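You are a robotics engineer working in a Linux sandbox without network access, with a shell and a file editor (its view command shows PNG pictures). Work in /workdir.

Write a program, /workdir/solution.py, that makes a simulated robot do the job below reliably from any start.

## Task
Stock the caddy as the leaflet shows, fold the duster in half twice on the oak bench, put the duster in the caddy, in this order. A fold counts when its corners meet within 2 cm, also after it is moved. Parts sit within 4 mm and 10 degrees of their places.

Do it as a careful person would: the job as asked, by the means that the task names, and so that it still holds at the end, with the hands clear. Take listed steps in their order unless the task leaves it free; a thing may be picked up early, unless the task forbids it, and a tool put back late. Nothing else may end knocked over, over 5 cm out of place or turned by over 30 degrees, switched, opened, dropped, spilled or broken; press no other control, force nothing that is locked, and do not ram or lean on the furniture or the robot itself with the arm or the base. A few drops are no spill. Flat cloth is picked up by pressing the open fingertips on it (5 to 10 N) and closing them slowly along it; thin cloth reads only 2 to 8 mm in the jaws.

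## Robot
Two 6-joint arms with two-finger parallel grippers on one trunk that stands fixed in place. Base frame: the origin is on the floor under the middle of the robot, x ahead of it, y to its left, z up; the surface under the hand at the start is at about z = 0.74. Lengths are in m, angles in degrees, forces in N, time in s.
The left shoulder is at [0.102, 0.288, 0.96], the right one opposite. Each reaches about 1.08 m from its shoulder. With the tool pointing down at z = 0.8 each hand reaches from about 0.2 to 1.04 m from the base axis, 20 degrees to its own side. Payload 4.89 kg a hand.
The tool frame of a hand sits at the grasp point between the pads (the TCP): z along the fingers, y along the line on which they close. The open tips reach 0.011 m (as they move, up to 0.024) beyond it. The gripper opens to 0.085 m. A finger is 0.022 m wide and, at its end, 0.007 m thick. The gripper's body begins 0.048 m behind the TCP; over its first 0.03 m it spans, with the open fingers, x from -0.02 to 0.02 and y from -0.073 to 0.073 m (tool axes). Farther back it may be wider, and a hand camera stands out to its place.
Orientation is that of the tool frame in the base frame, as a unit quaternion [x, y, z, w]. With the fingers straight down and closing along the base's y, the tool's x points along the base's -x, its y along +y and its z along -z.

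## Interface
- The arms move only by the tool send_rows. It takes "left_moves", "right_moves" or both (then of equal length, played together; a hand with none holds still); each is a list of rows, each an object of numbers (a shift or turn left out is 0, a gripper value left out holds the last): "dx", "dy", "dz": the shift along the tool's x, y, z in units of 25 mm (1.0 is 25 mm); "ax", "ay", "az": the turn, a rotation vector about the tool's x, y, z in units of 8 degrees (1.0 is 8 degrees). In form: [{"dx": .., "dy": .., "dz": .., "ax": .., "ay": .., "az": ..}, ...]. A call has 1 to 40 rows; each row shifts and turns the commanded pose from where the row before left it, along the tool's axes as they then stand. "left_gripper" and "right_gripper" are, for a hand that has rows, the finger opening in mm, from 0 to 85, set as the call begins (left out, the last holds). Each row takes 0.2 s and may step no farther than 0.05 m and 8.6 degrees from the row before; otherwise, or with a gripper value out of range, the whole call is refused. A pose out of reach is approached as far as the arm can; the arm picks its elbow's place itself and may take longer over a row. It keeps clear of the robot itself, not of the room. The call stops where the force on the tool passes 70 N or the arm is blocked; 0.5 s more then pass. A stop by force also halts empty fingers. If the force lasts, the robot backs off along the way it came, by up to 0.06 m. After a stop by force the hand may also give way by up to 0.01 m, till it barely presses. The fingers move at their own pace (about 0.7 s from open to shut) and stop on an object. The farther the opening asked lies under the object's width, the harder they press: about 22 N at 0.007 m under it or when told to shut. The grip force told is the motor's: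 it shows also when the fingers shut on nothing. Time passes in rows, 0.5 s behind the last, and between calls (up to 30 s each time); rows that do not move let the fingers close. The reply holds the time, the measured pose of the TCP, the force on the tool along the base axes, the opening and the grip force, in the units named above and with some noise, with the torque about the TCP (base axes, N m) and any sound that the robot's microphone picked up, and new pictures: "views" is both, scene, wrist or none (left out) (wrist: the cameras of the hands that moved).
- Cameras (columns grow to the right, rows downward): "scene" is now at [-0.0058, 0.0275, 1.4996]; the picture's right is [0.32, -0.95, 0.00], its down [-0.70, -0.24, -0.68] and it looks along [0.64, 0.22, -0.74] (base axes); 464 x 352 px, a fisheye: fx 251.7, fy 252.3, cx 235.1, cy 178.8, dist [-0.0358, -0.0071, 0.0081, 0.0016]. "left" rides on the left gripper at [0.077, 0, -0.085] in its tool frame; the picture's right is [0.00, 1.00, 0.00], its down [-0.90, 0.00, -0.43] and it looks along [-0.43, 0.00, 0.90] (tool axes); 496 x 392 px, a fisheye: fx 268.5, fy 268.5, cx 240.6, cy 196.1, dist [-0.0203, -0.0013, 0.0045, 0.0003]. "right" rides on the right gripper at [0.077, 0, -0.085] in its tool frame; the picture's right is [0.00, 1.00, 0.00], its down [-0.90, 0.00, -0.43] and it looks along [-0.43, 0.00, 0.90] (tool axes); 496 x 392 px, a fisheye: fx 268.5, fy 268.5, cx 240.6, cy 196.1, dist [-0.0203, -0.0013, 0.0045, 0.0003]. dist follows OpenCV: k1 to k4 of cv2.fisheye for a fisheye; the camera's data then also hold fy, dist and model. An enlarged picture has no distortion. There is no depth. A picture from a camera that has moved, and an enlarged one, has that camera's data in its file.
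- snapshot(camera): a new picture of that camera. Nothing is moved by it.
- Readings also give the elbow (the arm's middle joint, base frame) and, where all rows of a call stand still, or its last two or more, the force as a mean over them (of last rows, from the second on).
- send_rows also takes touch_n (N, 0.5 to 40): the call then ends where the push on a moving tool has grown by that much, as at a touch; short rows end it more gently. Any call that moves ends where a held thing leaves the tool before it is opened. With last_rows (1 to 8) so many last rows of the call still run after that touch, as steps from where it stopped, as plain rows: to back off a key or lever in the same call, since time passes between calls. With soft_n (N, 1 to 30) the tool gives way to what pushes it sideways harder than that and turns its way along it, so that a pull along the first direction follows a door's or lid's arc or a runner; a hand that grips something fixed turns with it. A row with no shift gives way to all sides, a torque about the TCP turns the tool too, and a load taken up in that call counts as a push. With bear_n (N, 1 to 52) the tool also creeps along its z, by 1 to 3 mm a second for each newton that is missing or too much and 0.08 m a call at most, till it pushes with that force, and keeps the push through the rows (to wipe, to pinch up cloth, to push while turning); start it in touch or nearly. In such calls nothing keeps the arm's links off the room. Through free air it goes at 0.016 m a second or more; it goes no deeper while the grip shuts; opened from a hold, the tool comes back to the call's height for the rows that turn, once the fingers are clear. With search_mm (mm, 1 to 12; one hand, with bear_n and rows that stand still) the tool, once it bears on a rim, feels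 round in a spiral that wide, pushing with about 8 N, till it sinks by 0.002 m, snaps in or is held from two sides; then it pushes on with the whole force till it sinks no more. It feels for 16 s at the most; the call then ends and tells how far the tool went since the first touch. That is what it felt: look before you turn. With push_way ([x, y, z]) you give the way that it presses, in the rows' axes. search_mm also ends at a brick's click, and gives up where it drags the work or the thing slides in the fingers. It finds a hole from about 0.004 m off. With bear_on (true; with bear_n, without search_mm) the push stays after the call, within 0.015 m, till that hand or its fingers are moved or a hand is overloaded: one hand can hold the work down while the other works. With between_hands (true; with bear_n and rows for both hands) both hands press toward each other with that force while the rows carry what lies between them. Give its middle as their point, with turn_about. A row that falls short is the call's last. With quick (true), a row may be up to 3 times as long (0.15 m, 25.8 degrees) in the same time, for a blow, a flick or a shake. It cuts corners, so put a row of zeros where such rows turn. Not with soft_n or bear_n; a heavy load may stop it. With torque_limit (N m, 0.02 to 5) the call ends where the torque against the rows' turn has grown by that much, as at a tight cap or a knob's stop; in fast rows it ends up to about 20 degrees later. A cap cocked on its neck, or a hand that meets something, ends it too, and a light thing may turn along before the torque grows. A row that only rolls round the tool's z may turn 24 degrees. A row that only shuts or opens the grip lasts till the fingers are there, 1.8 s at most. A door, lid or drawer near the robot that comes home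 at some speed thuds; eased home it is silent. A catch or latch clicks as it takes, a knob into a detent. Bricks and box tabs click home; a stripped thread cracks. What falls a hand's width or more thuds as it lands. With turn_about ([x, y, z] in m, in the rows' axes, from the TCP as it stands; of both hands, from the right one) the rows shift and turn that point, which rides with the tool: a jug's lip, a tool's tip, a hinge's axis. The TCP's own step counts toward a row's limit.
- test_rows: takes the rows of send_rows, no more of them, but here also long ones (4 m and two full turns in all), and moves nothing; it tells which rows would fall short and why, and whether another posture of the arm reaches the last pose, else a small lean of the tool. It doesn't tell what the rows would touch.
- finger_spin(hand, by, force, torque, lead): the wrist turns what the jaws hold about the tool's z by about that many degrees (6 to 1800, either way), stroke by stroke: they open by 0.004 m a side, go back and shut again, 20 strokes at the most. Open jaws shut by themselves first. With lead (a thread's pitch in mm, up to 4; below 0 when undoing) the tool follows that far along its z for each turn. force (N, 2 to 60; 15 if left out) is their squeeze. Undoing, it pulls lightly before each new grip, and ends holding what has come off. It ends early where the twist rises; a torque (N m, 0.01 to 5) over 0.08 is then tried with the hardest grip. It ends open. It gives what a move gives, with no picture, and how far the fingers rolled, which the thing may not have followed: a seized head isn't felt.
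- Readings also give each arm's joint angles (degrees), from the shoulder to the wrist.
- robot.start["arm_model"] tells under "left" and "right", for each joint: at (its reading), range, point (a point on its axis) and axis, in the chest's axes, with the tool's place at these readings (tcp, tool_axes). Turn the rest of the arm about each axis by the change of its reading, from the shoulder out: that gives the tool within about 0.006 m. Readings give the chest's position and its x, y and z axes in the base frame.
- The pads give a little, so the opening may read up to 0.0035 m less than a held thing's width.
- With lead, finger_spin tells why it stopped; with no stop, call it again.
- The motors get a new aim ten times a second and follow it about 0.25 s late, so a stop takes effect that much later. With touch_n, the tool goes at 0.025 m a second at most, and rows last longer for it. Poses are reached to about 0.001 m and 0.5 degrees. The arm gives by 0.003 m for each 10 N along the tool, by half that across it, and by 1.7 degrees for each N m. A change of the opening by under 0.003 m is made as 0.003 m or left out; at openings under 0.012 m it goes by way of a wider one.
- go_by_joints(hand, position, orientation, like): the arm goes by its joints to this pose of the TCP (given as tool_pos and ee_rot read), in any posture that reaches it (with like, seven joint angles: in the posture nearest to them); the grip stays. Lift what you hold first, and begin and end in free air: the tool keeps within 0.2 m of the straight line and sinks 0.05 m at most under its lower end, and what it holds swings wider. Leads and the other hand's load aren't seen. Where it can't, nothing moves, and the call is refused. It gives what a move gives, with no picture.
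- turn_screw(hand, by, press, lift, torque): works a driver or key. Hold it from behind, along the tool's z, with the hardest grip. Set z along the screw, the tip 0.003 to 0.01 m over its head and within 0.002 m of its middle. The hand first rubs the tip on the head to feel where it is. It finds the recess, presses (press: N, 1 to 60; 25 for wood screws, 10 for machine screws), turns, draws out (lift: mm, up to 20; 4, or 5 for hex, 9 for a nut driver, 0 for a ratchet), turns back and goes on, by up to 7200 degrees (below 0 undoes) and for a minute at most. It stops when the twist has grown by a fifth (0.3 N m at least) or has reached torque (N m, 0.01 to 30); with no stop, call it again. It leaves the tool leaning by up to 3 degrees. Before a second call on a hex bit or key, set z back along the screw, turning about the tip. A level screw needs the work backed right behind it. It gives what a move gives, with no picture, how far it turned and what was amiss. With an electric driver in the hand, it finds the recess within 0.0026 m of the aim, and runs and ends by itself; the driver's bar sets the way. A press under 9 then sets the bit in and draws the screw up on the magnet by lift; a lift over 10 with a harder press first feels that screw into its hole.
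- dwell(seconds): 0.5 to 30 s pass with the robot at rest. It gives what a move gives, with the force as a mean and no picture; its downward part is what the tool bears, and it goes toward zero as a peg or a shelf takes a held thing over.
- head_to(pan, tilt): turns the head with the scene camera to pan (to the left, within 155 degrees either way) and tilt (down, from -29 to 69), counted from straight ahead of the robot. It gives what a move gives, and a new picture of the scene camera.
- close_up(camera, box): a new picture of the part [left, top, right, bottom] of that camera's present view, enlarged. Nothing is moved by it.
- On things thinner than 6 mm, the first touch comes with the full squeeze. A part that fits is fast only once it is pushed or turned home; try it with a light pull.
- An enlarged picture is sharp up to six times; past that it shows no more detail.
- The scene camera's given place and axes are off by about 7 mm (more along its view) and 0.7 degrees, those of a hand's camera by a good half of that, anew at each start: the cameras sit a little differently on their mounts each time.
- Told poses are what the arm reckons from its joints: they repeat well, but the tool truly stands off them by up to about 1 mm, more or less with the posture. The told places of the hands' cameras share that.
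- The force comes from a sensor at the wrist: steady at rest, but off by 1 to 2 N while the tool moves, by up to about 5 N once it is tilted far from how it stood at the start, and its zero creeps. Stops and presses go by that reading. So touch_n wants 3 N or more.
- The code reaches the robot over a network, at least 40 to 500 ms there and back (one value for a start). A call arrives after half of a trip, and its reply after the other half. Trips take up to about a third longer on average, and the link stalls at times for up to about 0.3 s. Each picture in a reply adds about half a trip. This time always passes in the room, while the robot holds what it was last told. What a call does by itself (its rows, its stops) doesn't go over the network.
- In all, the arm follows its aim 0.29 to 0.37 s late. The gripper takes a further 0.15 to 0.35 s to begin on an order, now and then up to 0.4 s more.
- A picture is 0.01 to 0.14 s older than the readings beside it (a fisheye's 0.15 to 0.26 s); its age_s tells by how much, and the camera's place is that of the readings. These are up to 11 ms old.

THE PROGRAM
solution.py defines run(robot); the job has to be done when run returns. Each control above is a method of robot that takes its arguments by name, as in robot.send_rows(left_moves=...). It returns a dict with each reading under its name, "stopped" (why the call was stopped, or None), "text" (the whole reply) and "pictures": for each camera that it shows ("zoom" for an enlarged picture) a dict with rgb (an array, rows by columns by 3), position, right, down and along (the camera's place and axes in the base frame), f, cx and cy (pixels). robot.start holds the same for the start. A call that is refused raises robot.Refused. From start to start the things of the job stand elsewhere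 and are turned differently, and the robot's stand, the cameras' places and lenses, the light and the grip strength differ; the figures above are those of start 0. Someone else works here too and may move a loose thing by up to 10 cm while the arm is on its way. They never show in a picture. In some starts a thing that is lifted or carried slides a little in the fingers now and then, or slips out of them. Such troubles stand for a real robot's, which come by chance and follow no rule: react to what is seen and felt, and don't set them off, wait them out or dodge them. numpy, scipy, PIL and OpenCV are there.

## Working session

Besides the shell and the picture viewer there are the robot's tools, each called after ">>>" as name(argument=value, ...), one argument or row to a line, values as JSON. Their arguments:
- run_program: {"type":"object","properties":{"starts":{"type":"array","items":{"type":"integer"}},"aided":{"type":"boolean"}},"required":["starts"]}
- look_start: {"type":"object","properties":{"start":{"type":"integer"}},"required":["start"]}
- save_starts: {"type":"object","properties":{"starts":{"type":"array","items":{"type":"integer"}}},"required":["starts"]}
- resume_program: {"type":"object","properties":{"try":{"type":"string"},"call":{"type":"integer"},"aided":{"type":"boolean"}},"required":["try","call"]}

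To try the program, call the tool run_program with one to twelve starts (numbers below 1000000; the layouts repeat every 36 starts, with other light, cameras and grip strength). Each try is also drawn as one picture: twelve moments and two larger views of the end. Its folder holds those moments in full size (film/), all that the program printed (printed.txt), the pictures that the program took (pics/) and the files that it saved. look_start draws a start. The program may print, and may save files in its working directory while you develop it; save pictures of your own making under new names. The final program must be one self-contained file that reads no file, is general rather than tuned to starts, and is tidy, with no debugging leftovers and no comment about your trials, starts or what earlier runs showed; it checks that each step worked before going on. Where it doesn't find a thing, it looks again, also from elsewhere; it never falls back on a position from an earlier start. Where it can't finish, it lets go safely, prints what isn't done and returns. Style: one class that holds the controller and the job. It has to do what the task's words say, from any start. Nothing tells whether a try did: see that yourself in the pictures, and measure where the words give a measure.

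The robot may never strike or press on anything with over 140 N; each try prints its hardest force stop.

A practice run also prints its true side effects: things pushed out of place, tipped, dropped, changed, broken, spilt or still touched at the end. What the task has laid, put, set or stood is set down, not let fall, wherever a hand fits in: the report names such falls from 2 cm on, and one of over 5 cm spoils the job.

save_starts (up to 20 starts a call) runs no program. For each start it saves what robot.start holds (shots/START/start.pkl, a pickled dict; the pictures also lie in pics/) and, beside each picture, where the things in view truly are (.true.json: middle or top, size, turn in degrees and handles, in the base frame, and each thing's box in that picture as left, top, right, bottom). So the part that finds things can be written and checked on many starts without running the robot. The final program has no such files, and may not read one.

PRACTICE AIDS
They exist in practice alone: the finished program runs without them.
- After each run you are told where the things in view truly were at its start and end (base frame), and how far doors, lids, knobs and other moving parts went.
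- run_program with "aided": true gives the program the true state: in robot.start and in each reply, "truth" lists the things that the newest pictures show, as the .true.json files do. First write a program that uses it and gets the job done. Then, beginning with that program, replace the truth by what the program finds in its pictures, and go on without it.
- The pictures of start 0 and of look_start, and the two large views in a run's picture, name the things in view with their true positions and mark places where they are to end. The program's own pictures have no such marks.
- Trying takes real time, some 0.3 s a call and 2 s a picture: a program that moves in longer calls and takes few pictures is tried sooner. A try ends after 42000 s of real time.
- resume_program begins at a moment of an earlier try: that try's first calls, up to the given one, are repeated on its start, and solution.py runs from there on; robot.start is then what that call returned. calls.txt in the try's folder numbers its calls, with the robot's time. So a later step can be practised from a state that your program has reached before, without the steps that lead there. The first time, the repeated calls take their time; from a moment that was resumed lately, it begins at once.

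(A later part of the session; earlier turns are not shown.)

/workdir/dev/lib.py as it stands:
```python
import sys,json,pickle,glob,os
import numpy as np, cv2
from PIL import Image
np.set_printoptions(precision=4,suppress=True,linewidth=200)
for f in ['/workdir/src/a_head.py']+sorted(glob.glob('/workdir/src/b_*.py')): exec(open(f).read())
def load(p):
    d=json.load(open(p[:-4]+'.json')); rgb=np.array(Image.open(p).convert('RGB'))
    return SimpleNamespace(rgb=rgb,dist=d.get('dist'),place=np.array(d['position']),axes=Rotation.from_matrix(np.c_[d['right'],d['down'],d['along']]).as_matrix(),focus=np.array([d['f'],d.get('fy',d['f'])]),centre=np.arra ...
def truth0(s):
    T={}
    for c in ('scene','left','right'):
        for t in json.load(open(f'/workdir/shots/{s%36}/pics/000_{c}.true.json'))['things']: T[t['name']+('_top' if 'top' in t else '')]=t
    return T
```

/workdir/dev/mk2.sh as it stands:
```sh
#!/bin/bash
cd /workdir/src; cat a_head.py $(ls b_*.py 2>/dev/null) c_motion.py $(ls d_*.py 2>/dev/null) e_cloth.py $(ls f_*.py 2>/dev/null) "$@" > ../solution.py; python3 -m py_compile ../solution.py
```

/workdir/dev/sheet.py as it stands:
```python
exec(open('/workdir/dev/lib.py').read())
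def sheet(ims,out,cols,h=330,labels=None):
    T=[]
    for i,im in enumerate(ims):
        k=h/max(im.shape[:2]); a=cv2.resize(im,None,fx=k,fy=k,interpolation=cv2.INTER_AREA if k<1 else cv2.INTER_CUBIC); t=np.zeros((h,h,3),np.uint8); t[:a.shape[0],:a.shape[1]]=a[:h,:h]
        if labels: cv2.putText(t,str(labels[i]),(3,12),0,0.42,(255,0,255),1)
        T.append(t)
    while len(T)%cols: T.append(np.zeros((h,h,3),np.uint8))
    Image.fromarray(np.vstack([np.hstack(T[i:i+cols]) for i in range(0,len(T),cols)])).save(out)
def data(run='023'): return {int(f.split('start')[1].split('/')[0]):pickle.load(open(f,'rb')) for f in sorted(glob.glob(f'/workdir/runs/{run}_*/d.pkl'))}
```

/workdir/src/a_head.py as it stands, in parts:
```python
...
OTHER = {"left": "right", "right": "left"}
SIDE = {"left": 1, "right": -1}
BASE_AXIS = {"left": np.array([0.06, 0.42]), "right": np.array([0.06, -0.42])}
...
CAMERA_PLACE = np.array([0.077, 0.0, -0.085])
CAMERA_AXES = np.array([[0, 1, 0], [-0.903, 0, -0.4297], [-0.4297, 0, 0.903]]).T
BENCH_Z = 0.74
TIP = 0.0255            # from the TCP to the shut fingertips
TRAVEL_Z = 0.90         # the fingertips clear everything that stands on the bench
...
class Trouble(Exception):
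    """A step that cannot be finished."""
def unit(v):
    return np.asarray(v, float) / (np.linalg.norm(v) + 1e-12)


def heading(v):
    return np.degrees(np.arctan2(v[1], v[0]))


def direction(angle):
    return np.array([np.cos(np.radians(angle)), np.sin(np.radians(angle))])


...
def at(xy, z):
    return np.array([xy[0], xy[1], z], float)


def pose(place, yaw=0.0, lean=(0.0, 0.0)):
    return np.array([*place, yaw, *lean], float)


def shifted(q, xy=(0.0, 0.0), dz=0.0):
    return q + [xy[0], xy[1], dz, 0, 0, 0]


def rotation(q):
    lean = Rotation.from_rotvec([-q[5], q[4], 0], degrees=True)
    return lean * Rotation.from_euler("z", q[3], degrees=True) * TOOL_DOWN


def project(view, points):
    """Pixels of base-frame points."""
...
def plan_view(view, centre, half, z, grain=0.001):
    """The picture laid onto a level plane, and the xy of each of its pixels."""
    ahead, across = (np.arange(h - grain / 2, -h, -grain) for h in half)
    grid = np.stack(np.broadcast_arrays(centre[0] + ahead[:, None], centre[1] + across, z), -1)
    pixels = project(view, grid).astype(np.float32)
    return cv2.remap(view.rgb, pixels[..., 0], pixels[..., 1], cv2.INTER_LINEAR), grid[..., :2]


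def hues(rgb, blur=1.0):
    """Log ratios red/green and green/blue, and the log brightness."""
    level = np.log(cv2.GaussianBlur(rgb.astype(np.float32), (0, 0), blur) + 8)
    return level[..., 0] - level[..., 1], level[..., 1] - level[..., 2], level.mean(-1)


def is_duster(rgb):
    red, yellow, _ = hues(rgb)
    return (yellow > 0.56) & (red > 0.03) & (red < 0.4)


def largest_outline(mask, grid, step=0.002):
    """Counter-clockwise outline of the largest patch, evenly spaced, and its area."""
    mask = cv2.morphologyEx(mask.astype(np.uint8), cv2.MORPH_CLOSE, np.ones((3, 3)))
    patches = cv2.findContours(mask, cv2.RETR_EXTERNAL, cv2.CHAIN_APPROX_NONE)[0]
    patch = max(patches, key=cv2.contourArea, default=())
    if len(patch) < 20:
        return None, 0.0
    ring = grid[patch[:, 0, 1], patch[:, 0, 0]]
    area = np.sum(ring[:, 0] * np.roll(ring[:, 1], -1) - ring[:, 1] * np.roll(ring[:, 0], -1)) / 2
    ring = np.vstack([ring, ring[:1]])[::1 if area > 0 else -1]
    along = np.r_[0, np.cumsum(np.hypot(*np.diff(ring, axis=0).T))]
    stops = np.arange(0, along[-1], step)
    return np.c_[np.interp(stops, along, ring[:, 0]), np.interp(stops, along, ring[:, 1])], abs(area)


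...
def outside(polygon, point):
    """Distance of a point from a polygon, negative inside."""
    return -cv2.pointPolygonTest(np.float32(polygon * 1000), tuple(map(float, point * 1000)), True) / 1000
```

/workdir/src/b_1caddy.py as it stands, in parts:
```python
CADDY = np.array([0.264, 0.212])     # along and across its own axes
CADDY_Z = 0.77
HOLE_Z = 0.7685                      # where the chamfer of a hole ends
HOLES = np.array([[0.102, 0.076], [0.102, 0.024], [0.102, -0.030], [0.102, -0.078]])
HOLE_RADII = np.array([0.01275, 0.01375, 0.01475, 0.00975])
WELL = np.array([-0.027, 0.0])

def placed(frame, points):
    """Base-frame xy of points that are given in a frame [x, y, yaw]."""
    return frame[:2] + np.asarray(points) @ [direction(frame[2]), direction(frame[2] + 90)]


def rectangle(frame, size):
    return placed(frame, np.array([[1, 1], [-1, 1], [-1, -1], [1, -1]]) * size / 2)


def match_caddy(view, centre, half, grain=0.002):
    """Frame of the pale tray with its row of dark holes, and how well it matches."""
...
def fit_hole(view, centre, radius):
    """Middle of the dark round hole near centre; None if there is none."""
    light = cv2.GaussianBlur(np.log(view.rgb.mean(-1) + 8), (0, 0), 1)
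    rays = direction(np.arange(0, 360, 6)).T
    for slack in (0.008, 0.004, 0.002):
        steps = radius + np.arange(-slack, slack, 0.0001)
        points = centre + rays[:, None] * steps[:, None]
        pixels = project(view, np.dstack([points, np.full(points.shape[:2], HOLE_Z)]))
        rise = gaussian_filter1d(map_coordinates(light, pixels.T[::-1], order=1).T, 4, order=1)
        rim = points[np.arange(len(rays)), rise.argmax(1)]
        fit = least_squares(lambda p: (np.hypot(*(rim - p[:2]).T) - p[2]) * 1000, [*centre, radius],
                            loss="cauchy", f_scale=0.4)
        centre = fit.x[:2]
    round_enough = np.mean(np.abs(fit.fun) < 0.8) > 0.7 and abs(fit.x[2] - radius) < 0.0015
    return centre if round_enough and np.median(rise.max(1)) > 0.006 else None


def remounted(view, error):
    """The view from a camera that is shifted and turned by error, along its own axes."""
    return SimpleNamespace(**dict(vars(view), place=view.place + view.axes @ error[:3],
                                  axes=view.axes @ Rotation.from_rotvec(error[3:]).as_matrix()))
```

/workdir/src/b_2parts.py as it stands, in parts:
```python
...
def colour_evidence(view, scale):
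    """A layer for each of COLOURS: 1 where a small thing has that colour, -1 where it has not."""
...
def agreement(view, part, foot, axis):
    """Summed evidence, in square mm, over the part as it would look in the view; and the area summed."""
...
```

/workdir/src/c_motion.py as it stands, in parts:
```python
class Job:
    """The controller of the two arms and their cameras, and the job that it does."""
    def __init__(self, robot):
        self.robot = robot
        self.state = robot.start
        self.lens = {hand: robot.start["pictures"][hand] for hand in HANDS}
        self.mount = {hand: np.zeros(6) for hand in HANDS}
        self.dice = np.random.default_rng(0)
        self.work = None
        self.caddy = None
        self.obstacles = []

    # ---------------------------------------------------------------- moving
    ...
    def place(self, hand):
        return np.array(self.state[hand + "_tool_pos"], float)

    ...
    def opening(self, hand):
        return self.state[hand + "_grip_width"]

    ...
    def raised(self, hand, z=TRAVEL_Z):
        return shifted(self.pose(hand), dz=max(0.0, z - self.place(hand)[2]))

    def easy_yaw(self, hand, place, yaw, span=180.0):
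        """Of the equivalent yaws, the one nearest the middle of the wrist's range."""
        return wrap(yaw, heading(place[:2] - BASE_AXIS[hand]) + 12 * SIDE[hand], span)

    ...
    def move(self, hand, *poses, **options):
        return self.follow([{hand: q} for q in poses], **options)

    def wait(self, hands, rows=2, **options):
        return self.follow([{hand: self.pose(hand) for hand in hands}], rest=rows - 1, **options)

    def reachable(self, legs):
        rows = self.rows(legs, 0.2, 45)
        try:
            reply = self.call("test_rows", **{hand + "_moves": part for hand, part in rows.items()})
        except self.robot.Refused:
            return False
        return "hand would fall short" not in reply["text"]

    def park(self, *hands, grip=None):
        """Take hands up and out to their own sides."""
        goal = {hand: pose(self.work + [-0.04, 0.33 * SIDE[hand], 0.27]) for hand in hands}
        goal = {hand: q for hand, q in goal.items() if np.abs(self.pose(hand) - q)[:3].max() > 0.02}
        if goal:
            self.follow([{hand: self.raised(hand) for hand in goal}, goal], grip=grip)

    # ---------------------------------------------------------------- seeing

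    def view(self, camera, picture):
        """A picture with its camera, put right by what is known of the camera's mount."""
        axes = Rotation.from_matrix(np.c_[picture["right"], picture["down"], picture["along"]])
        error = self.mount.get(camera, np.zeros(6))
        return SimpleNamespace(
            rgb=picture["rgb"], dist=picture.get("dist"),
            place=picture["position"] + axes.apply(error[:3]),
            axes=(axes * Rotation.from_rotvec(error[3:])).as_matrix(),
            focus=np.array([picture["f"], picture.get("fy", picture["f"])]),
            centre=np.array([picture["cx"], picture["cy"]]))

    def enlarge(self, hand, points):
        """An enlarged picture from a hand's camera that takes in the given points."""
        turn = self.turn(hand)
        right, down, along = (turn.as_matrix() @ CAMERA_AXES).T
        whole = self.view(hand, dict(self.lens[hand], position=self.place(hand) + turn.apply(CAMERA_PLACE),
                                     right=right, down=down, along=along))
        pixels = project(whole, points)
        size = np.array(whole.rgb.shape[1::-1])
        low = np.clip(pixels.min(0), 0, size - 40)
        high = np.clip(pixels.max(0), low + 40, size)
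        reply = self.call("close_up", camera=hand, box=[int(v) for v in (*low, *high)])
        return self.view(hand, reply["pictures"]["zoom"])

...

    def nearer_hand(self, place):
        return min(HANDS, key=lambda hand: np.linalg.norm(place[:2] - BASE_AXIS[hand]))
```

View /tmp/m.png

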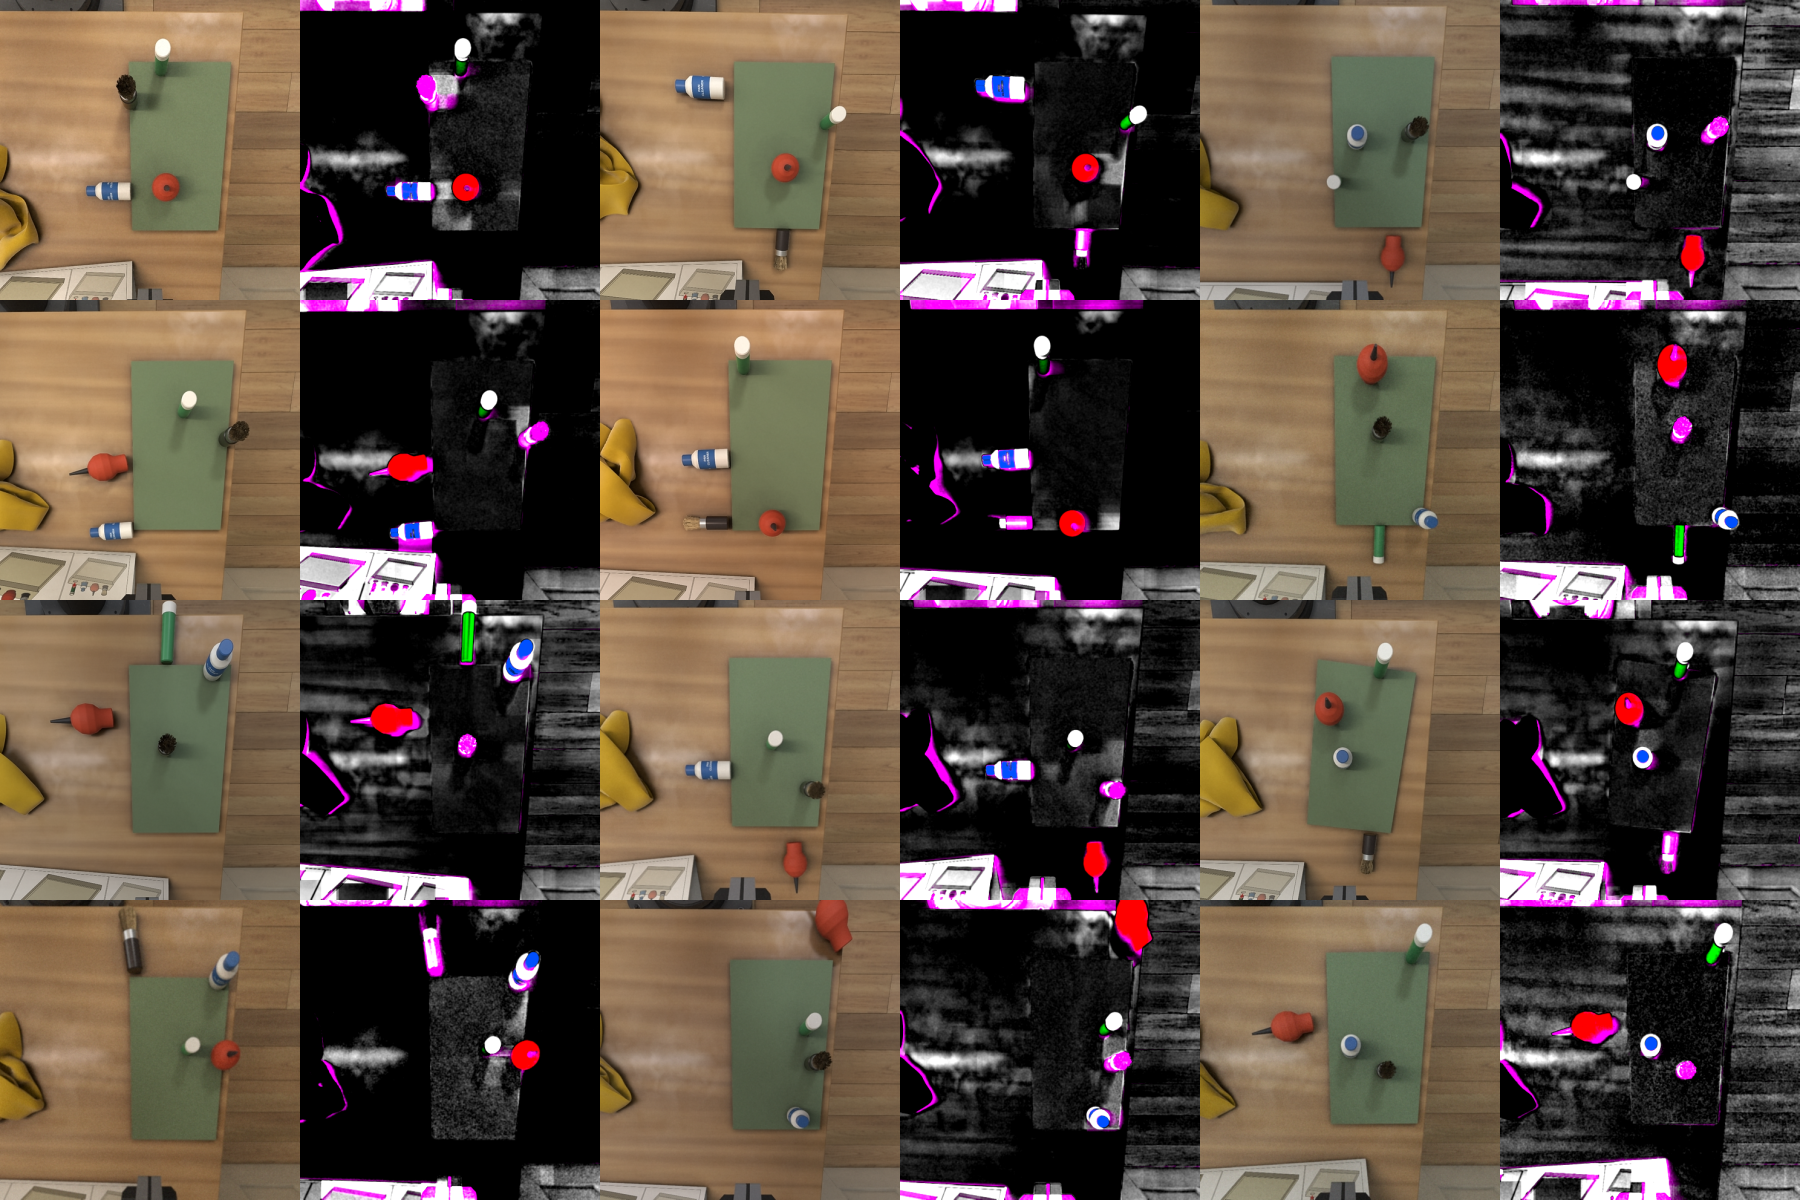

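```bash
cd /workdir && python3 - <<'E'
import re
p='src/c_motion.py'; s=open(p).read()
s=s.replace('''        self.work = None
        self.caddy = None
        self.obstacles = []
''','''        self.edge = 0.35        # x of the bench's front edge, once it is seen
        self.work = None        # middle of the free stretch of bench between caddy and board
        self.caddy = None
        self.board = None
        self.heap = None
        self.seen = {}
''')
a=s.index('    def park('); b=s.index('    # ---------------------------------------------------------------- seeing')
s=s[:a]+'''    def route(self, hand, goal, height=TRAVEL_Z):
        """Poses that lead up, across and down to a goal, and keep back from the leaflet on the way."""
        start, end = self.raised(hand, height), shifted(goal, dz=max(0.0, height - goal[2]))
        far = self.edge + 0.29 if abs(end[1] - start[1]) > 0.15 else np.inf
        return [start, *[shifted(q, (far - q[0], 0)) for q in (start, end) if q[0] > far], end, goal]

    def park(self, *hands, grip=None):
        """Take hands up and out to their own sides."""
        for hand in hands:
            goal = pose([0.42, 0.55 * SIDE[hand], BENCH_Z + 0.28])
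            if np.linalg.norm(self.place(hand) - goal[:3]) > 0.02:
                self.move(hand, *self.route(hand, goal), grip=grip)

'''+s[b:]
a=s.index('    def view('); b=s.index('    def enlarge(')
s=s[:a]+'''    def view(self, hand, picture):
        """A picture with its camera, put right by what is known of the camera's mount."""
        return remounted(SimpleNamespace(
            rgb=picture["rgb"], dist=picture.get("dist"), place=np.array(picture["position"]),
            axes=Rotation.from_matrix(np.c_[picture["right"], picture["down"], picture["along"]]).as_matrix(),
            focus=np.array([picture["f"], picture.get("fy", picture["f"])]),
            centre=np.array([picture["cx"], picture["cy"]])), self.mount[hand])

'''+s[b:]
a=s.index('    def enlarge('); b=s.index('    def nearer_hand(')
s=s[:a]+'''    def enlarge(self, hand, target, half):
        """An enlarged picture from a hand's camera that takes in a box about the target."""
        turn = self.turn(hand)
        right, down, along = (turn.as_matrix() @ CAMERA_AXES).T
        whole = self.view(hand, dict(self.lens[hand], position=self.place(hand) + turn.apply(CAMERA_PLACE),
                                     right=right, down=down, along=along))
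        pixels = project(whole, target + (np.indices((3, 3, 3)).reshape(3, -1).T - 1) * half)
        size = np.array(whole.rgb.shape[1::-1])
        low = np.clip(pixels.min(0), 0, size - 40)
        high = np.clip(pixels.max(0), low + 40, size)
        reply = self.call("close_up", camera=hand, box=[int(v) for v in (*low, *high)])
        view = self.view(hand, reply["pictures"]["zoom"])
        view.scale = view.focus[0] / ((target - view.place) @ view.axes[:, 2])
        return view

    def look(self, hand, target, half, distance, slant=(0, 0), yaw=0.0, grip=0):
        """Bring the hand's camera that far over the target, slanting toward +x and +y, and take a picture."""
        goal = pose(target, yaw, slant + 8.5 * direction(yaw))
        goal[:3] -= rotation(goal).apply(CAMERA_PLACE + distance * unit([-0.15, 0, 1]))
        self.park(OTHER[hand])
        self.move(hand, *self.route(hand, goal), grip=grip, rest=2)
        return self.enlarge(hand, target, half)

'''+s[b:]
open(p,'w').write(s)

p='src/b_1caddy.py'; s=open(p).read()
s=s.replace('''    light = cv2.GaussianBlur(np.log(view.rgb.mean(-1) + 8), (0, 0), 1)
    rays = direction(np.arange(0, 360, 6)).T
    for slack in (0.008, 0.004, 0.002):
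''','''    picture, grid = plan_view(view, centre, (radius + 0.02,) * 2, HOLE_Z)
    reach = int(radius * 1000) + 4
    disc = np.hypot(*np.indices((2 * reach + 1,) * 2) - reach) > radius * 1000
    column, row = cv2.minMaxLoc(cv2.matchTemplate(picture[..., 1], np.uint8(disc), cv2.TM_CCOEFF_NORMED))[3]
    centre = grid[row + reach, column + reach]
    light = cv2.GaussianBlur(np.log(view.rgb.mean(-1) + 8), (0, 0), 1)
    rays = direction(np.arange(0, 360, 6)).T
    for slack in (0.004, 0.002):
''')
s=s.replace("WELL = np","HOLE_DEPTH = 0.02\nWELL = np")
s+='''

def front_edge(views, centre):
    """The x of the step in colour that runs across the bench and stays in place from view to view."""
    steps = []
    for view in views:
        picture, grid = plan_view(view, centre, (0.16, 0.2), BENCH_Z)
        slope = gaussian_filter1d(np.log(picture + 8.0), 2, axis=0, order=1)
        steps.append(np.abs(np.median(slope, axis=1)).sum(-1) * picture.any(-1).all(1))
    return grid[np.argmax(np.min(steps, axis=0)), 0, 0]
'''
open(p,'w').write(s)
p='src/a_head.py'; s=open(p).read()
s=s.replace('''def largest_outline(''','''def is_board(rgb):
    red, yellow, _ = hues(rgb, 2)
    return (red < 0) & (yellow - red > 0.2)


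def largest_outline(''')
open(p,'w').write(s)
E
cat > src/d_1bearings.py <<'E'

    # ---------------------------------------------------------------- taking one's bearings

    def find_caddy(self, grip=0):
        """Look where the caddy was, and then elsewhere; gives the view that shows it."""
        places = [((0.58, -0.25), 0.26, 0.58), ((0.55, 0.0), 0.26, 0.58), ((0.5, -0.45), 0.26, 0.58)]
        if self.caddy is not None:
            places.insert(0, (self.caddy[:2], 0.16, 0.42))
        for centre, half, distance in places:
            view = self.look("right", at(centre, CADDY_Z), (half, half * 1.2, 0.02), distance, (-20, 0), grip=grip)
            frame, score = match_caddy(view, np.array(centre), (half + 0.12, half + 0.16))
            if score > 0.45:
                self.caddy = frame
                return view
        raise Trouble("the caddy is not to be seen")

    def calibrate(self, hand):
        """Find how the hand's camera sits on its mount, from several views of the empty holes."""
        self.mount[hand] = np.zeros(6)
        toward = heading(placed(self.caddy, HOLES[1]) - BASE_AXIS[hand])
        slant = -direction(toward) * (12 if hand == "right" else 33)
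        guess, sights = np.r_[np.zeros(6), self.caddy], []
        doubt = np.array([0.004, 0.004, 0.007, 0.007, 0.007, 0.007, 0.02, 0.02, 5])

        def misfit(p):
            holes = placed(p[6:], HOLES)
            off = [(project(remounted(view, p[:6]), at(holes[i], HOLE_Z)) - pixel) / view.scale
                   for view, i, pixel in sights]
            return np.r_[np.ravel(off) / 0.0002, (p - np.r_[np.zeros(6), self.caddy]) / doubt]

        for distance, yaw in ((0.4, 0), (0.22, 0), (0.29, 65), (0.29, -85)):
            row = at(placed(guess[6:], HOLES.mean(0)), HOLE_Z)
            view = self.look(hand, row, (0.04, 0.115, 0), distance, slant, yaw)
            better = remounted(view, guess[:6])
            for i, hole in enumerate(placed(guess[6:], HOLES)):
                found = fit_hole(better, hole, HOLE_RADII[i])
                if found is not None:
                    sights.append((view, i, project(better, at(found, HOLE_Z))))
            fit = least_squares(misfit, guess, x_scale=doubt, loss="soft_l1", f_scale=2)
            guess = fit.x
        if len(sights) < 11 or np.std(fit.fun[:-9]) > 3:
            return False
        self.mount[hand], self.caddy = guess[:6], guess[6:]
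        return True

    def map_bench(self):
        """Find the bench's front edge, the board, the duster and the free stretch in between."""
        centre = self.caddy[:2] + [-0.02, 0.4]
        views = [self.look("left", at(centre, BENCH_Z), (0.22, 0.34, 0), 0.56, slant) for slant in ((-16, 0), (0, 0))]
        self.edge = front_edge(views, centre - [0.16, 0.06])
        picture, grid = plan_view(views[1], centre, (0.26, 0.4), BENCH_Z + 0.009, 0.002)
        self.heap = largest_outline(is_duster(picture), grid)[0]
        board, area = largest_outline(is_board(picture), grid)
        self.board = cv2.boxPoints(cv2.minAreaRect(np.float32(board * 1000))) / 1000 if area > 0.01 else None
        right = rectangle(self.caddy, CADDY)[:, 1].max()
        left = right + 0.46 if self.board is None else self.board[:, 1].min()
        self.work = np.array([self.edge + 0.165, (left + right) / 2, BENCH_Z])

    def take_bearings(self):
        for hand in ("right", "left"):
            for attempt in range(3):
                if self.caddy is None or attempt:
                    self.find_caddy()
                if self.calibrate(hand):
                    break
        self.map_bench()
E
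cat > src/d_2stock.py <<'E'

    # ---------------------------------------------------------------- stocking the caddy

    def scan(self, hand, centre, half, parts):
        """Look at a patch of the bench from two sides and note where it shows any of the parts."""
        target = at(centre, BENCH_Z + 0.035)
        views = [self.look(hand, target, (half, half, 0.02), max(0.26, 2.3 * half), (-14, slant)) for slant in (22, -22)]
        for view in views:
            view.evidence = colour_evidence(view, view.scale)
        found = []
        for part in parts:
            fit = locate_part(views, part)
            if fit is not None and fit.quality.min() > 0.1 and fit.quality.mean() > 0.3:
                self.seen[part.name] = fit
                found.append(part.name)
        return found

    def find_part(self, part):
        """Look closely where the part was last, and then over one stretch of the bench after another."""
        stretches = [self.work[:2] + [x, y] for x, y in ((0.02, 0.28), (0.02, 0), (0.02, -0.3), (0.25, 0.3), (0.25, -0.3))]
        for stretch in [None] + stretches:
            if stretch is not None:
                self.scan(self.nearer_hand(stretch), stretch, 0.22, [p for p in PARTS if p is part or p.name not in self.seen])
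            if part.name in self.seen:
                last = self.seen.pop(part.name)
                centre = (last.foot + 0.04 * last.axis)[:2]
                if self.scan(self.hands_for(centre)[0], centre, 0.075, [part]):
                    return self.seen[part.name]
        raise Trouble(f"the {part.name} is not to be seen")

    def hands_for(self, place):
        return [hand for hand in ("right", "left") if np.linalg.norm(place[:2] - BASE_AXIS[hand]) < 0.86] or [self.nearer_hand(place)]

    def clearance(self, goal, part):
        """How far a hand at the goal, opened for the part, stays from the other parts and the caddy."""
        jaw = part.width / 2 + 0.008
        hand = np.array([[0, side * y, z, r] for side in (-1, 1)
                         for y, z, r in ((jaw + 0.002, 0.013, 0.012), (jaw + 0.008, -0.01, 0.015), (jaw + 0.02, -0.04, 0.02))]
                        + [[0, 0, -0.09, 0.04], [0, 0, -0.17, 0.05], [0.065, 0, -0.085, 0.02], [-0.045, 0, -0.11, 0.02]])
        corners = rectangle(self.caddy, CADDY - 0.008)
        things = [[*point, CADDY_Z - 0.008, 0.004] for i in range(4) for point in np.linspace(corners[i - 1], corners[i], 25)]
        for other in PARTS:
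            if other is not part and other.name in self.seen:
                fit = self.seen[other.name]
                things += [[*(fit.foot + h * fit.axis), np.interp(h, other.heights, other.radii)]
                           for h in np.linspace(0.01, other.heights[-1] - 0.005, 7)]
        things = np.array(things)
        centres = goal[:3] + rotation(goal).apply(hand[:, :3])
        return (np.linalg.norm(centres[:, None] - things[:, :3], axis=-1) - hand[:, 3:] - things[:, 3]).min()

    @staticmethod
    def held_at(hold, foot, tilt, yaw):
        """The hand's pose that puts a held part's foot there, its top tilted toward the yaw's direction."""
        goal = pose(foot, yaw, (tilt - hold.angle) * direction(yaw))
        axis = at(direction(yaw) * np.sin(np.radians(tilt)), np.cos(np.radians(tilt)))
        goal[:3] += hold.along * axis - hold.depth * rotation(goal).apply(UP)
        return goal

    @staticmethod
    def backed(goal, distance):
        return np.r_[goal[:3] - distance * rotation(goal).apply(UP), goal[3:]]

    def roomiest(self, hold, part, foot, tilt):
        """The hand's poses for an upright part, best first."""
        middle = self.easy_yaw(hold.hand, foot, 0, 1)
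        goals = [self.held_at(hold, foot, tilt, middle + turn) for turn in range(-105, 106, 15)]
        return sorted(goals, key=lambda goal: abs(goal[3] - middle) / 30000 - min(self.clearance(goal, part), 0.025))

    def grips(self, part, fit):
        """Ways to take hold of a part, as (hold, pose), best first."""
        hands = self.hands_for(fit.foot + 0.04 * fit.axis)
        if fit.axis[2] > 0.95:
            for hand in hands:
                hold = SimpleNamespace(hand=hand, along=0.05, depth=0.0, angle=0.0)
                yield from ((hold, goal) for goal in self.roomiest(hold, part, fit.foot, 0)[:2])
            return
        tilt, pointing = np.degrees(np.arccos(fit.axis[2])), heading(fit.axis)
        height = max(part.width / 2 - 0.001, 0.009)
        for pitch in ([tilt - 40] if 40 < tilt < 97 else []) + [0.0]:
            lean = np.radians(pitch)
            depth = max(0.006, TIP - (height - 0.002 - 0.011 * np.sin(lean)) / np.cos(lean))
            for hand in hands:
                options = []
                for way in (1,) if pitch else (1, -1):
                    hold = SimpleNamespace(hand=hand, along=0.04, depth=depth, angle=way * tilt - pitch)
                    yaw = self.easy_yaw(hand, fit.foot, pointing + 90 - 90 * way, 360)
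                    options.append((hold, self.held_at(hold, fit.foot, way * tilt, yaw)))
                options.sort(key=lambda option: abs(option[1][3]) / 30000 - min(self.clearance(option[1], part), 0.02))
                for hold, goal in options:
                    reach = max(goal[0], self.backed(goal, 0.25)[0]) - self.edge
                    if not pitch or (self.clearance(goal, part) > 0.004 and reach < 0.27):
                        yield hold, goal

    def holds(self, hand, part):
        return part.width - 0.009 < self.opening(hand) < part.width + 0.005

    def pick(self, part, fit, check):
        """Take the part where it was seen, if it is still there; gives how it is held."""
        for hold, goal in self.grips(part, fit):
            hand, hover = hold.hand, self.backed(goal, 0.07)
            self.park(OTHER[hand])
            if self.reachable([{hand: q} for q in self.route(hand, hover) + [goal]]):
                break
        else:
            raise Trouble(f"the {part.name} is out of reach")
        if not self.move(hand, *self.route(hand, hover), grip=part.width * 1000 + 18, rest=1):
            return None
        if check:
            view = self.enlarge(hand, fit.foot + 0.04 * fit.axis, (0.06, 0.06, 0.03))
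            view.evidence = colour_evidence(view, view.scale)
            total, area = agreement(view, part, fit.foot, fit.axis)
            if total < 0.5 * fit.quality.min() * area:
                return None
        self.move(hand, goal, step=0.005, touch_n=4)
        if np.linalg.norm(self.place(hand) - goal[:3]) < 0.012:
            self.wait([hand], 4, grip=part.width * 1000 - 14)
            if self.holds(hand, part):
                hold.depth += (goal[:3] - self.place(hand)) @ rotation(goal).apply(UP)
                return hold
        self.release(hand, part)
        return None

    def release(self, hand, part):
        self.wait([hand], 3, grip=part.width * 1000 + 14)
        self.move(hand, self.backed(self.pose(hand), 0.075), step=0.025)

    def carry(self, hold, part, goal):
        """Bring the held part to a pose; tells whether it is still in the hand there."""
        self.move(hold.hand, *self.route(hold.hand, goal, TRAVEL_Z + 0.012), step=0.035, rest=1)
        return self.keeps(hold, part)

    def keeps(self, hold, part):
        """Whether the part is still held; if not, it is to be looked for under the hand."""
        if self.state["stopped"]:
            self.wait([hold.hand], 3)
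        if self.holds(hold.hand, part):
            return True
        self.note(part, at(self.place(hold.hand), BENCH_Z), UP)
        return False

    def note(self, part, foot, axis):
        self.seen[part.name] = SimpleNamespace(foot=foot, axis=axis)

    def relay_place(self, part):
        """A free spot on the bench that both hands reach."""
        things = [thing for thing in (self.heap, self.board, rectangle(self.caddy, CADDY)) if thing is not None]
        others = [fit.foot + 0.04 * fit.axis for name, fit in self.seen.items() if name != part.name]

        def merit(spot):
            room = min([outside(thing, spot) for thing in things] + [np.linalg.norm(spot - o[:2]) - 0.045 for o in others])
            reach = max(np.linalg.norm(spot - axis) for axis in BASE_AXIS.values())
            return min(room, 0.065) + 0.4 * min(spot[0] - self.edge, 0.12) - max(0, reach - 0.8) - 0.01 * abs(spot[1] - self.work[1])

        return max((np.array([self.edge + x, self.work[1] + y]) for x in np.arange(0.06, 0.21, 0.01)
                    for y in np.arange(-0.2, 0.21, 0.01)), key=merit)

    def set_down(self, hold, part, attempt):
        """Stand the held part on the relay spot or, if it is held crosswise, lay it there."""
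        hand, foot = hold.hand, at(self.relay_place(part), BENCH_Z)
        if abs(hold.angle) < 45:
            axis, goals = UP, self.roomiest(hold, part, foot, 0)
        else:
            pointing, way = (-115, 110, -80)[attempt % 3], np.sign(hold.angle)
            axis = at(direction(pointing), 0)
            foot = foot - 0.04 * axis + UP * part.width / 2
            goals = [self.held_at(hold, foot, way * 88, self.easy_yaw(hand, foot, pointing + 90 - 90 * way, 360))]
        goal = next((goal for goal in goals[:4] if self.reachable([{hand: q} for q in self.route(hand, goal)])), goals[0])
        if self.carry(hold, part, shifted(goal, dz=0.022)):
            self.move(hand, shifted(goal, dz=-0.014), step=0.003, touch_n=3)
            self.note(part, foot, axis)
            self.release(hand, part)

    def insert(self, hold, part):
        """Bring the held part to its hole and feel it in; tells whether the hand is rid of it."""
        hand = hold.hand
        for attempt in range(3):
            expected = placed(self.caddy, HOLES[part.hole])
            self.move(hand, self.raised(hand, TRAVEL_Z + 0.012))
            view = self.look(hand, at(expected, HOLE_Z), (0.04, 0.04, 0), 0.235, (-12, 0), grip=None)
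            if not self.keeps(hold, part):
                return True
            hole = fit_hole(view, expected, HOLE_RADII[part.hole])
            if hole is not None and np.linalg.norm(hole - expected) < 0.005:
                break
            self.find_caddy(grip=None)
        else:
            return False
        foot = at(hole, CADDY_Z - HOLE_DEPTH)
        seat = self.roomiest(hold, part, foot, 0)[0]
        if not self.carry(hold, part, shifted(seat, dz=HOLE_DEPTH + 0.02)):
            return True
        self.move(hand, shifted(seat, dz=-0.006), step=0.003, touch_n=4)
        if self.place(hand)[2] > seat[2] + 0.008:
            self.wait([hand], 3, bear_n=8, search_mm=6)
        if self.place(hand)[2] > seat[2] + 0.012:
            return not self.keeps(hold, part)
        self.note(part, foot, UP)
        self.release(hand, part)
        return True

    def missing_parts(self):
        """Look at the caddy; gives the parts that do not stand in their holes."""
        view = self.find_caddy()
        view.evidence = colour_evidence(view, view.scale)
        missing = []
        for part in PARTS:
            hole = placed(self.caddy, HOLES[part.hole])
            visible = SimpleNamespace(**dict(vars(part), heights=np.maximum(part.heights, HOLE_DEPTH)))
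            feet = [at(hole + [x, y], CADDY_Z - HOLE_DEPTH) for x in (-0.003, 0, 0.003) for y in (-0.003, 0, 0.003)]
            total, area = max((agreement(view, visible, foot, UP) for foot in feet), key=lambda sums: sums[0])
            self.debug('seated', part.name, round(total / area, 2))
            if total > 0.3 * area and fit_hole(view, hole, HOLE_RADII[part.hole]) is None:
                self.note(part, feet[4], UP)
            else:
                missing.append(part)
        return missing

    def stock_part(self, part):
        """Pass the part on, from wherever it is, until the right hand has tried it in its hole."""
        last = None
        for attempt in range(10):
            fit = self.find_part(part)
            moved = last is None or np.linalg.norm(fit.foot - last.foot) > 0.004
            last, hold = fit, self.pick(part, fit, moved)
            if hold is not None:
                if hold.hand == "right" and hold.angle == 0 and self.insert(hold, part):
                    return
                self.set_down(hold, part, attempt)
        raise Trouble(f"the {part.name} could not be brought to its hole")

    def stock(self):
        missing = PARTS
        for _ in range(14):
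            self.stock_part(missing[0])
            missing = self.missing_parts()
            if not missing:
                return
        raise Trouble("the parts would not stay in their holes")
E
cat > src/y_dbg.py <<'E'

import pickle, time, builtins, traceback
from PIL import Image
np.set_printoptions(precision=4,suppress=True,linewidth=200)
_log=open('log.txt','w')
def print(*a,**k): builtins.print(*a,file=_log,flush=True)
TN={'brush':'stubby brush'}
def mm(v): return np.round(np.array(v)*1000,1).tolist()
_locate=locate_part
def locate_part(views,part):
    s=Dbg.me; t0=time.time(); f=_locate(views,part); t=s.P.get(TN.get(part.name,part.name)); o=f'  LOC {part.name} '
    if f is not None:
        c=f.foot+f.axis*part.heights[-1]/2; o+=f'c {mm(c)} tilt {np.degrees(np.arccos(f.axis[2])):.0f} hd {heading(f.axis):.0f} q {np.round(f.quality,2)} tot {f.total:.0f}'
        if t: o+=f" ERR {mm(c-t['centre'])} truetilt {t['tilt']}"
    print(o,f'{time.time()-t0:.1f}s'); return f
class Dbg(Job):
    n=0; k=0; truth=None; tag='it'; t0=time.time(); P={}; nv=0
    def __init__(s,robot):
        Job.__init__(s,robot); Dbg.me=s; s.take(robot.start)
    def take(s,r):
        if r.get('truth') is not None:
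            s.truth=r['truth']
            for t in s.truth:
                if 'top' in t: continue
                old=s.P.get(t['name'])
                if old and 'centre' in t and np.linalg.norm(np.subtract(old['centre'],t['centre']))>0.003: print('   truth:',t['name'],t['centre'],'tilt',t.get('tilt'),'yaw',t.get('yaw'),'c',s.n)
                s.P[t['name']]=t
    def debug(s,*a): print(*a)
    def call(s,control,**a):
        r=Job.call(s,control,**a); s.n+=1; s.take(r)
        if r.get('stopped') and 'as much as was asked' not in r['stopped']: print('STOP c',s.n,r['stopped'][:160])
        if control=='test_rows' and 'every row' not in r['text']: print('TEST',r['text'][:130].replace('\n',' '))
        if 'search_mm' in a: print('SEARCH',r['text'][:300].replace('\n',' '))
        if 'sound' in r and r['sound']: print('SOUND c',s.n,r['sound'])
        return r
    def corners(s):
        t=s.P.get('duster'); return None if t is None else np.array(t['own_corners'])
    def follow(s,legs,**k):
        ok=Job.follow(s,legs,**k)
        if not ok and not k.get('touch_n') and not k.get('bear_n'): print('SHORT c',s.n,{h:np.round(s.place(h)-q[:3],3).tolist() for h,q in legs[-1].items()})
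        return ok
    def enlarge(s,hand,target,half):
        s.v=v=Job.enlarge(s,hand,target,half); s.nv+=1
        d=dict(vars(v),rgb=cv2.imencode('.png',v.rgb)[1])
        pickle.dump(dict(view=d,truth=dict(s.P),fresh=[t['name'] for t in s.truth or []],by=[f.name for f in traceback.extract_stack()[-5:-1]],hand=hand,target=target,half=half,call=s.n,caddy=s.caddy,pose=s.pose(hand)),open(f'w{s.nv:03d}.pkl','wb'))
        return v
    def stamp(s): return f"t {s.state['time_s']:.0f} real {time.time()-s.t0:.0f} c {s.n} w {s.nv}"
    def tr(s,name,key='centre'): return s.P.get(name,{}).get(key)
    def calibrate(s,hand):
        r=Job.calibrate(s,hand); m=s.mount[hand]; print('CAL',hand,r,mm(m[:3]),np.round(np.degrees(m[3:]),2),'caddy',s.caddy,s.tr('caddy'),s.stamp()); return r
    def find_caddy(s,*a,**k):
        r=Job.find_caddy(s,*a,**k); print('CADDY',s.caddy,s.tr('caddy'),s.stamp()); return r
    def map_bench(s):
        Job.map_bench(s); print('MAP edge-caddy',round(s.edge-s.caddy[0],4),'work',s.work,'board',None if s.board is None else s.board.mean(0),s.tr('cleaning job board'),s.stamp())
    def scan(s,hand,centre,half,parts):
        print('SCAN',hand,centre,half,s.stamp()); return Job.scan(s,hand,centre,half,parts)
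    def pick(s,part,fit,check):
        r=Job.pick(s,part,fit,check); print('PICK',part.name,r and (r.hand,round(r.angle),round(r.depth,4),s.opening(r.hand),s.pose(r.hand).round(3)),s.stamp()); return r
    def release(s,hand,part):
        print('RELEASE',hand,s.pose(hand).round(4),s.state[hand+'_wrist_force'],s.opening(hand),s.stamp()); Job.release(s,hand,part)
    def insert(s,hold,part):
        r=Job.insert(s,hold,part); print('INSERT',part.name,r,s.stamp()); return r
E
cat > src/z3.py <<'E'
def run(robot):
    s=Dbg(robot)
    try:
        s.take_bearings(); s.stock(); print('STOCKED',s.stamp())
    except Trouble as e: print('TROUBLE',e)
    except Exception: print(traceback.format_exc()); raise
E
bash dev/mk2.sh y_dbg.py z3.py && echo ok
```

```text
ok
```

```bash
cd /workdir && cat > /tmp/h.py <<'E'
exec(open('/workdir/dev/sheet.py').read())
import time
D=data(); TN={'brush':'stubby brush'}
for s in list(D)[:12]:
    ov=[d for d in D[s] if d['tag']=='over'][0]; v=ov['view']; v.scale=v.focus[0]/0.42; v.evidence=colour_evidence(v,v.scale)
    for p in PARTS[:1] if s>44 else PARTS:
        n=TN.get(p.name,p.name); d=[d for d in D[s] if d['tag']=='near '+n][0]; w=d['view']; t=d['truth'][n]; w.scale=w.focus[0]/((t['centre']-w.place)@w.axes[:,2]); w.evidence=colour_evidence(w,w.scale)
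        t0=time.time(); f=locate_part([v,w],p); c=f.foot+f.axis*p.heights[-1]/2
        print(s,n,np.round((c-t['centre'])*1000),t['tilt'],round(np.degrees(np.arccos(f.axis[2]))),round(heading(f.axis)),t['yaw'],np.round(f.quality,2),round(time.time()-t0,1))
    c=np.array(ov['truth']['caddy']['centre'][:2]); print('edge',front_edge([D[s][0]['view'],v],c+[-0.18,0.34])-c[0])
E
python3 /tmp/h.py
```

```text
38 stubby brush [-1. -1. -4.] 0 0 0 -1.0 [0.77 0.82] 0.4
38 air puffer [-0. -1.  4.] 0 0 0 60.0 [0.8 0.8] 0.3
38 cleaner bottle [-1. -2.  2.] 90 97 -90 0.0 [0.65 0.73] 0.4
38 swab tube [-0. -1.  1.] 0 0 0 -104.0 [0.28 0.26] 0.3
edge -0.020499999999999963
39 stubby brush [-1.  1. -5.] 90 87 -2 -92.0 [0.67 0.64] 0.4
39 air puffer [-0.  1. -6.] 0 0 0 -4.0 [0.83 0.85] 0.3
39 cleaner bottle [-2.  2. -3.] 90 97 -92 -2.0 [0.66 0.6 ] 0.5
39 swab tube [-0.  1. -3.] 0 0 0 78.0 [0.45 0.42] 0.2
edge -0.020499999999999963
42 stubby brush [-3.  2. -2.] 0 0 0 -56.0 [0.65 0.66] 0.4
42 air puffer [ -1.   1. -14.] 80 95 2 -98.0 [0.84 0.91] 0.4
42 cleaner bottle [-5. -1.  3.] 0 0 0 -105.0 [0.54 0.68] 0.4
42 swab tube [-5. -0.  2.] 0 0 0 160.0 [0.85 0.38] 0.2
edge -0.020499999999999963
44 stubby brush [ -1.   3. -11.] 0 0 0 50.0 [0.76 0.8 ] 0.4
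44 air puffer [ 1.  0. -7.] 80 81 -78 5.0 [0.9  0.95] 0.4
44 cleaner bottle [ 2.  0. -9.] 90 95 -85 4.0 [0.73 0.83] 0.5
44 swab tube [-0.  0. -2.] 0 0 0 165.0 [0.46 0.6 ] 0.2
edge -0.020499999999999963
45 stubby brush [-3.  6. 21.] 90 95 -90 180.0 [0.5  0.59] 0.4
edge -0.020499999999999963
48 stubby brush [ 0.  4. -2.] 0 0 0 -164.0 [0.65 0.65] 0.4
edge -0.020499999999999963
49 stubby brush [ 4. -2. -2.] 0 0 0 -151.0 [0.66 0.63] 0.4
edge -0.020499999999999963
52 stubby brush [ -4.   1. -10.] 0 0 0 -165.0 [0.75 0.88] 0.4
edge -0.020499999999999963
54 stubby brush [ 1. -4. -3.] 90 79 -7 85.0 [0.64 0.6 ] 0.4
edge -0.020499999999999963
63 stubby brush [-3.  0. -8.] 90 87 -169 -81.0 [0.3  0.51] 0.4
edge -0.020499999999999963
70 stubby brush [-2. -0. -5.] 0 0 0 171.0 [0.76 0.87] 0.4
edge -0.020499999999999963
71 stubby brush [ -2.  -2. -12.] 0 0 0 -170.0 [0.78 0.86] 0.4
edge -0.020499999999999963
```

```bash
cd /workdir && sed -i 's/ \* picture.any(-1).all(1))/)/' src/b_1caddy.py && bash dev/mk2.sh y_dbg.py z3.py && python3 /tmp/h.py | grep edge | tr '\n' ' '; python3 dev/mock.py 0; cat /tmp/mock/log.txt
```

```text
edge -0.020499999999999963 edge -0.020499999999999963 edge -0.020499999999999963 edge -0.020499999999999963 edge -0.020499999999999963 edge -0.020499999999999963 edge -0.020499999999999963 edge -0.020499999999999963 edge -0.020499999999999963 edge -0.020499999999999963 edge -0.020499999999999963 edge -0.020499999999999963 ok 0 calls 7 sim 12
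TROUBLE the caddy is not to be seen
```

>>> run_program(
  starts=[38,44,49],
  aided=true,
)

```text
start 38: the program ran to its end; ended at 588 s after 282 calls; force stops 0; side effects: none; picture: runs/024_start38/film.png
truly, at the start (base frame, m): stubby brush middle [0.524, 0.291, 0.786], turned -1.0 degrees; air puffer middle [0.649, 0.345, 0.795], turned 60.0 degrees; cleaner bottle middle [0.656, 0.254, 0.754], turned 0.0 degrees; swab tube middle [0.483, 0.337, 0.783], turned -104.0 degrees; duster middle [0.684, 0.045, 0.758], its own corners [[0.628, 0.005, 0.741], [0.589, 0.09, 0.741], [0.742, 0.022, 0.741], [0.697, -0.048, 0.741]], 24% lying open; oak bench top [0.728, 0.03, 0.74], turned -90.0 degrees; caddy top [0.571, -0.275, 0.746], turned -90.0 degrees; cleaning job board middle [0.598, 0.365, 0.744], turned -90.0 degrees; caddy middle [0.598, -0.275, 0.755], turned -90.0 degrees; leaflet middle [0.895, 0.088, 0.873], turned -85.0 degrees
truly, at the end (base frame, m): stubby brush middle [0.69, -0.197, 0.791], turned 49.0 degrees; air puffer middle [0.649, 0.345, 0.795], turned 60.0 degrees; cleaner bottle middle [0.656, 0.254, 0.754], turned 0.0 degrees; swab tube middle [0.483, 0.337, 0.783], turned -104.0 degrees; duster middle [0.684, 0.045, 0.758], its own corners [[0.628, 0.005, 0.741], [0.589, 0.09, 0.741], [0.742, 0.022, 0.741], [0.697, -0.048, 0.741]], 24% lying open; oak bench top [0.728, 0.03, 0.74], turned -90.0 degrees; caddy top [0.563, -0.274, 0.746], turned -89.0 degrees; caddy middle [0.59, -0.274, 0.755], turned -89.0 degrees; cleaning job board middle [0.598, 0.365, 0.744], turned -90.0 degrees

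start 44: the program ran to its end; ended at 736 s after 350 calls; force stops 0; side effects: none; picture: runs/024_start44/film.png
truly, at the start (base frame, m): stubby brush middle [0.528, 0.537, 0.786], turned 50.0 degrees; air puffer middle [0.572, 0.336, 0.761], turned 5.0 degrees; cleaner bottle middle [0.675, 0.351, 0.754], turned 4.0 degrees; swab tube middle [0.49, 0.469, 0.783], turned 165.0 degrees; duster middle [0.618, 0.153, 0.762], its own corners [[0.561, 0.091, 0.752], [0.531, 0.193, 0.741], [0.643, 0.113, 0.79], [0.689, 0.073, 0.741]], 19% lying open; oak bench top [0.678, 0.13, 0.74], turned -90.0 degrees; caddy top [0.521, -0.175, 0.746], turned -90.0 degrees; cleaning job board middle [0.548, 0.465, 0.744], turned -90.0 degrees; caddy middle [0.548, -0.175, 0.755], turned -90.0 degrees; leaflet middle [0.802, 0.177, 0.873], turned -93.0 degrees
truly, at the end (base frame, m): stubby brush middle [0.651, -0.09, 0.791], turned 59.0 degrees; air puffer middle [0.477, 0.232, 0.786], turned 42.0 degrees; cleaner bottle middle [0.675, 0.351, 0.754], turned 4.0 degrees; swab tube middle [0.49, 0.469, 0.783], turned 165.0 degrees; duster middle [0.618, 0.153, 0.762], its own corners [[0.561, 0.091, 0.752], [0.531, 0.193, 0.741], [0.643, 0.113, 0.79], [0.689, 0.073, 0.741]], 19% lying open; caddy top [0.518, -0.16, 0.746], turned -92.0 degrees; cleaning job board middle [0.548, 0.465, 0.744], turned -90.0 degrees; leaflet middle [0.802, 0.177, 0.873], turned -93.0 degrees; caddy middle [0.545, -0.162, 0.755], turned -92.0 degrees

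start 49: the program ran to its end; ended at 616 s after 287 calls; force stops 0; side effects: none; picture: runs/024_start49/film.png
truly, at the start (base frame, m): stubby brush middle [0.537, 0.244, 0.786], turned -151.0 degrees; air puffer middle [0.497, 0.119, 0.761], turned -23.0 degrees; cleaner bottle middle [0.43, 0.313, 0.785], turned 53.0 degrees; swab tube middle [0.387, 0.247, 0.749], turned -93.0 degrees; duster middle [0.571, -0.045, 0.763], its own corners [[0.525, -0.095, 0.741], [0.488, -0.007, 0.741], [0.573, -0.06, 0.797], [0.589, -0.136, 0.741]], 19% lying open; oak bench top [0.678, -0.07, 0.74], turned -90.0 degrees; caddy top [0.521, -0.375, 0.746], turned -90.0 degrees; caddy middle [0.548, -0.375, 0.755], turned -90.0 degrees; cleaning job board middle [0.548, 0.265, 0.744], turned -90.0 degrees; leaflet middle [0.837, 0.036, 0.873], turned -95.0 degrees
truly, at the end (base frame, m): stubby brush middle [0.619, -0.288, 0.791], turned 171.0 degrees; air puffer middle [0.497, 0.119, 0.761], turned -23.0 degrees; cleaner bottle middle [0.43, 0.313, 0.785], turned 53.0 degrees; swab tube middle [0.387, 0.247, 0.749], turned -93.0 degrees; duster middle [0.571, -0.045, 0.763], its own corners [[0.525, -0.095, 0.741], [0.488, -0.007, 0.741], [0.573, -0.06, 0.797], [0.589, -0.136, 0.741]], 19% lying open; oak bench top [0.678, -0.07, 0.74], turned -90.0 degrees; caddy top [0.491, -0.365, 0.746], turned -90.0 degrees; caddy middle [0.518, -0.365, 0.755], turned -90.0 degrees; cleaning job board middle [0.548, 0.265, 0.744], turned -90.0 degrees
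```

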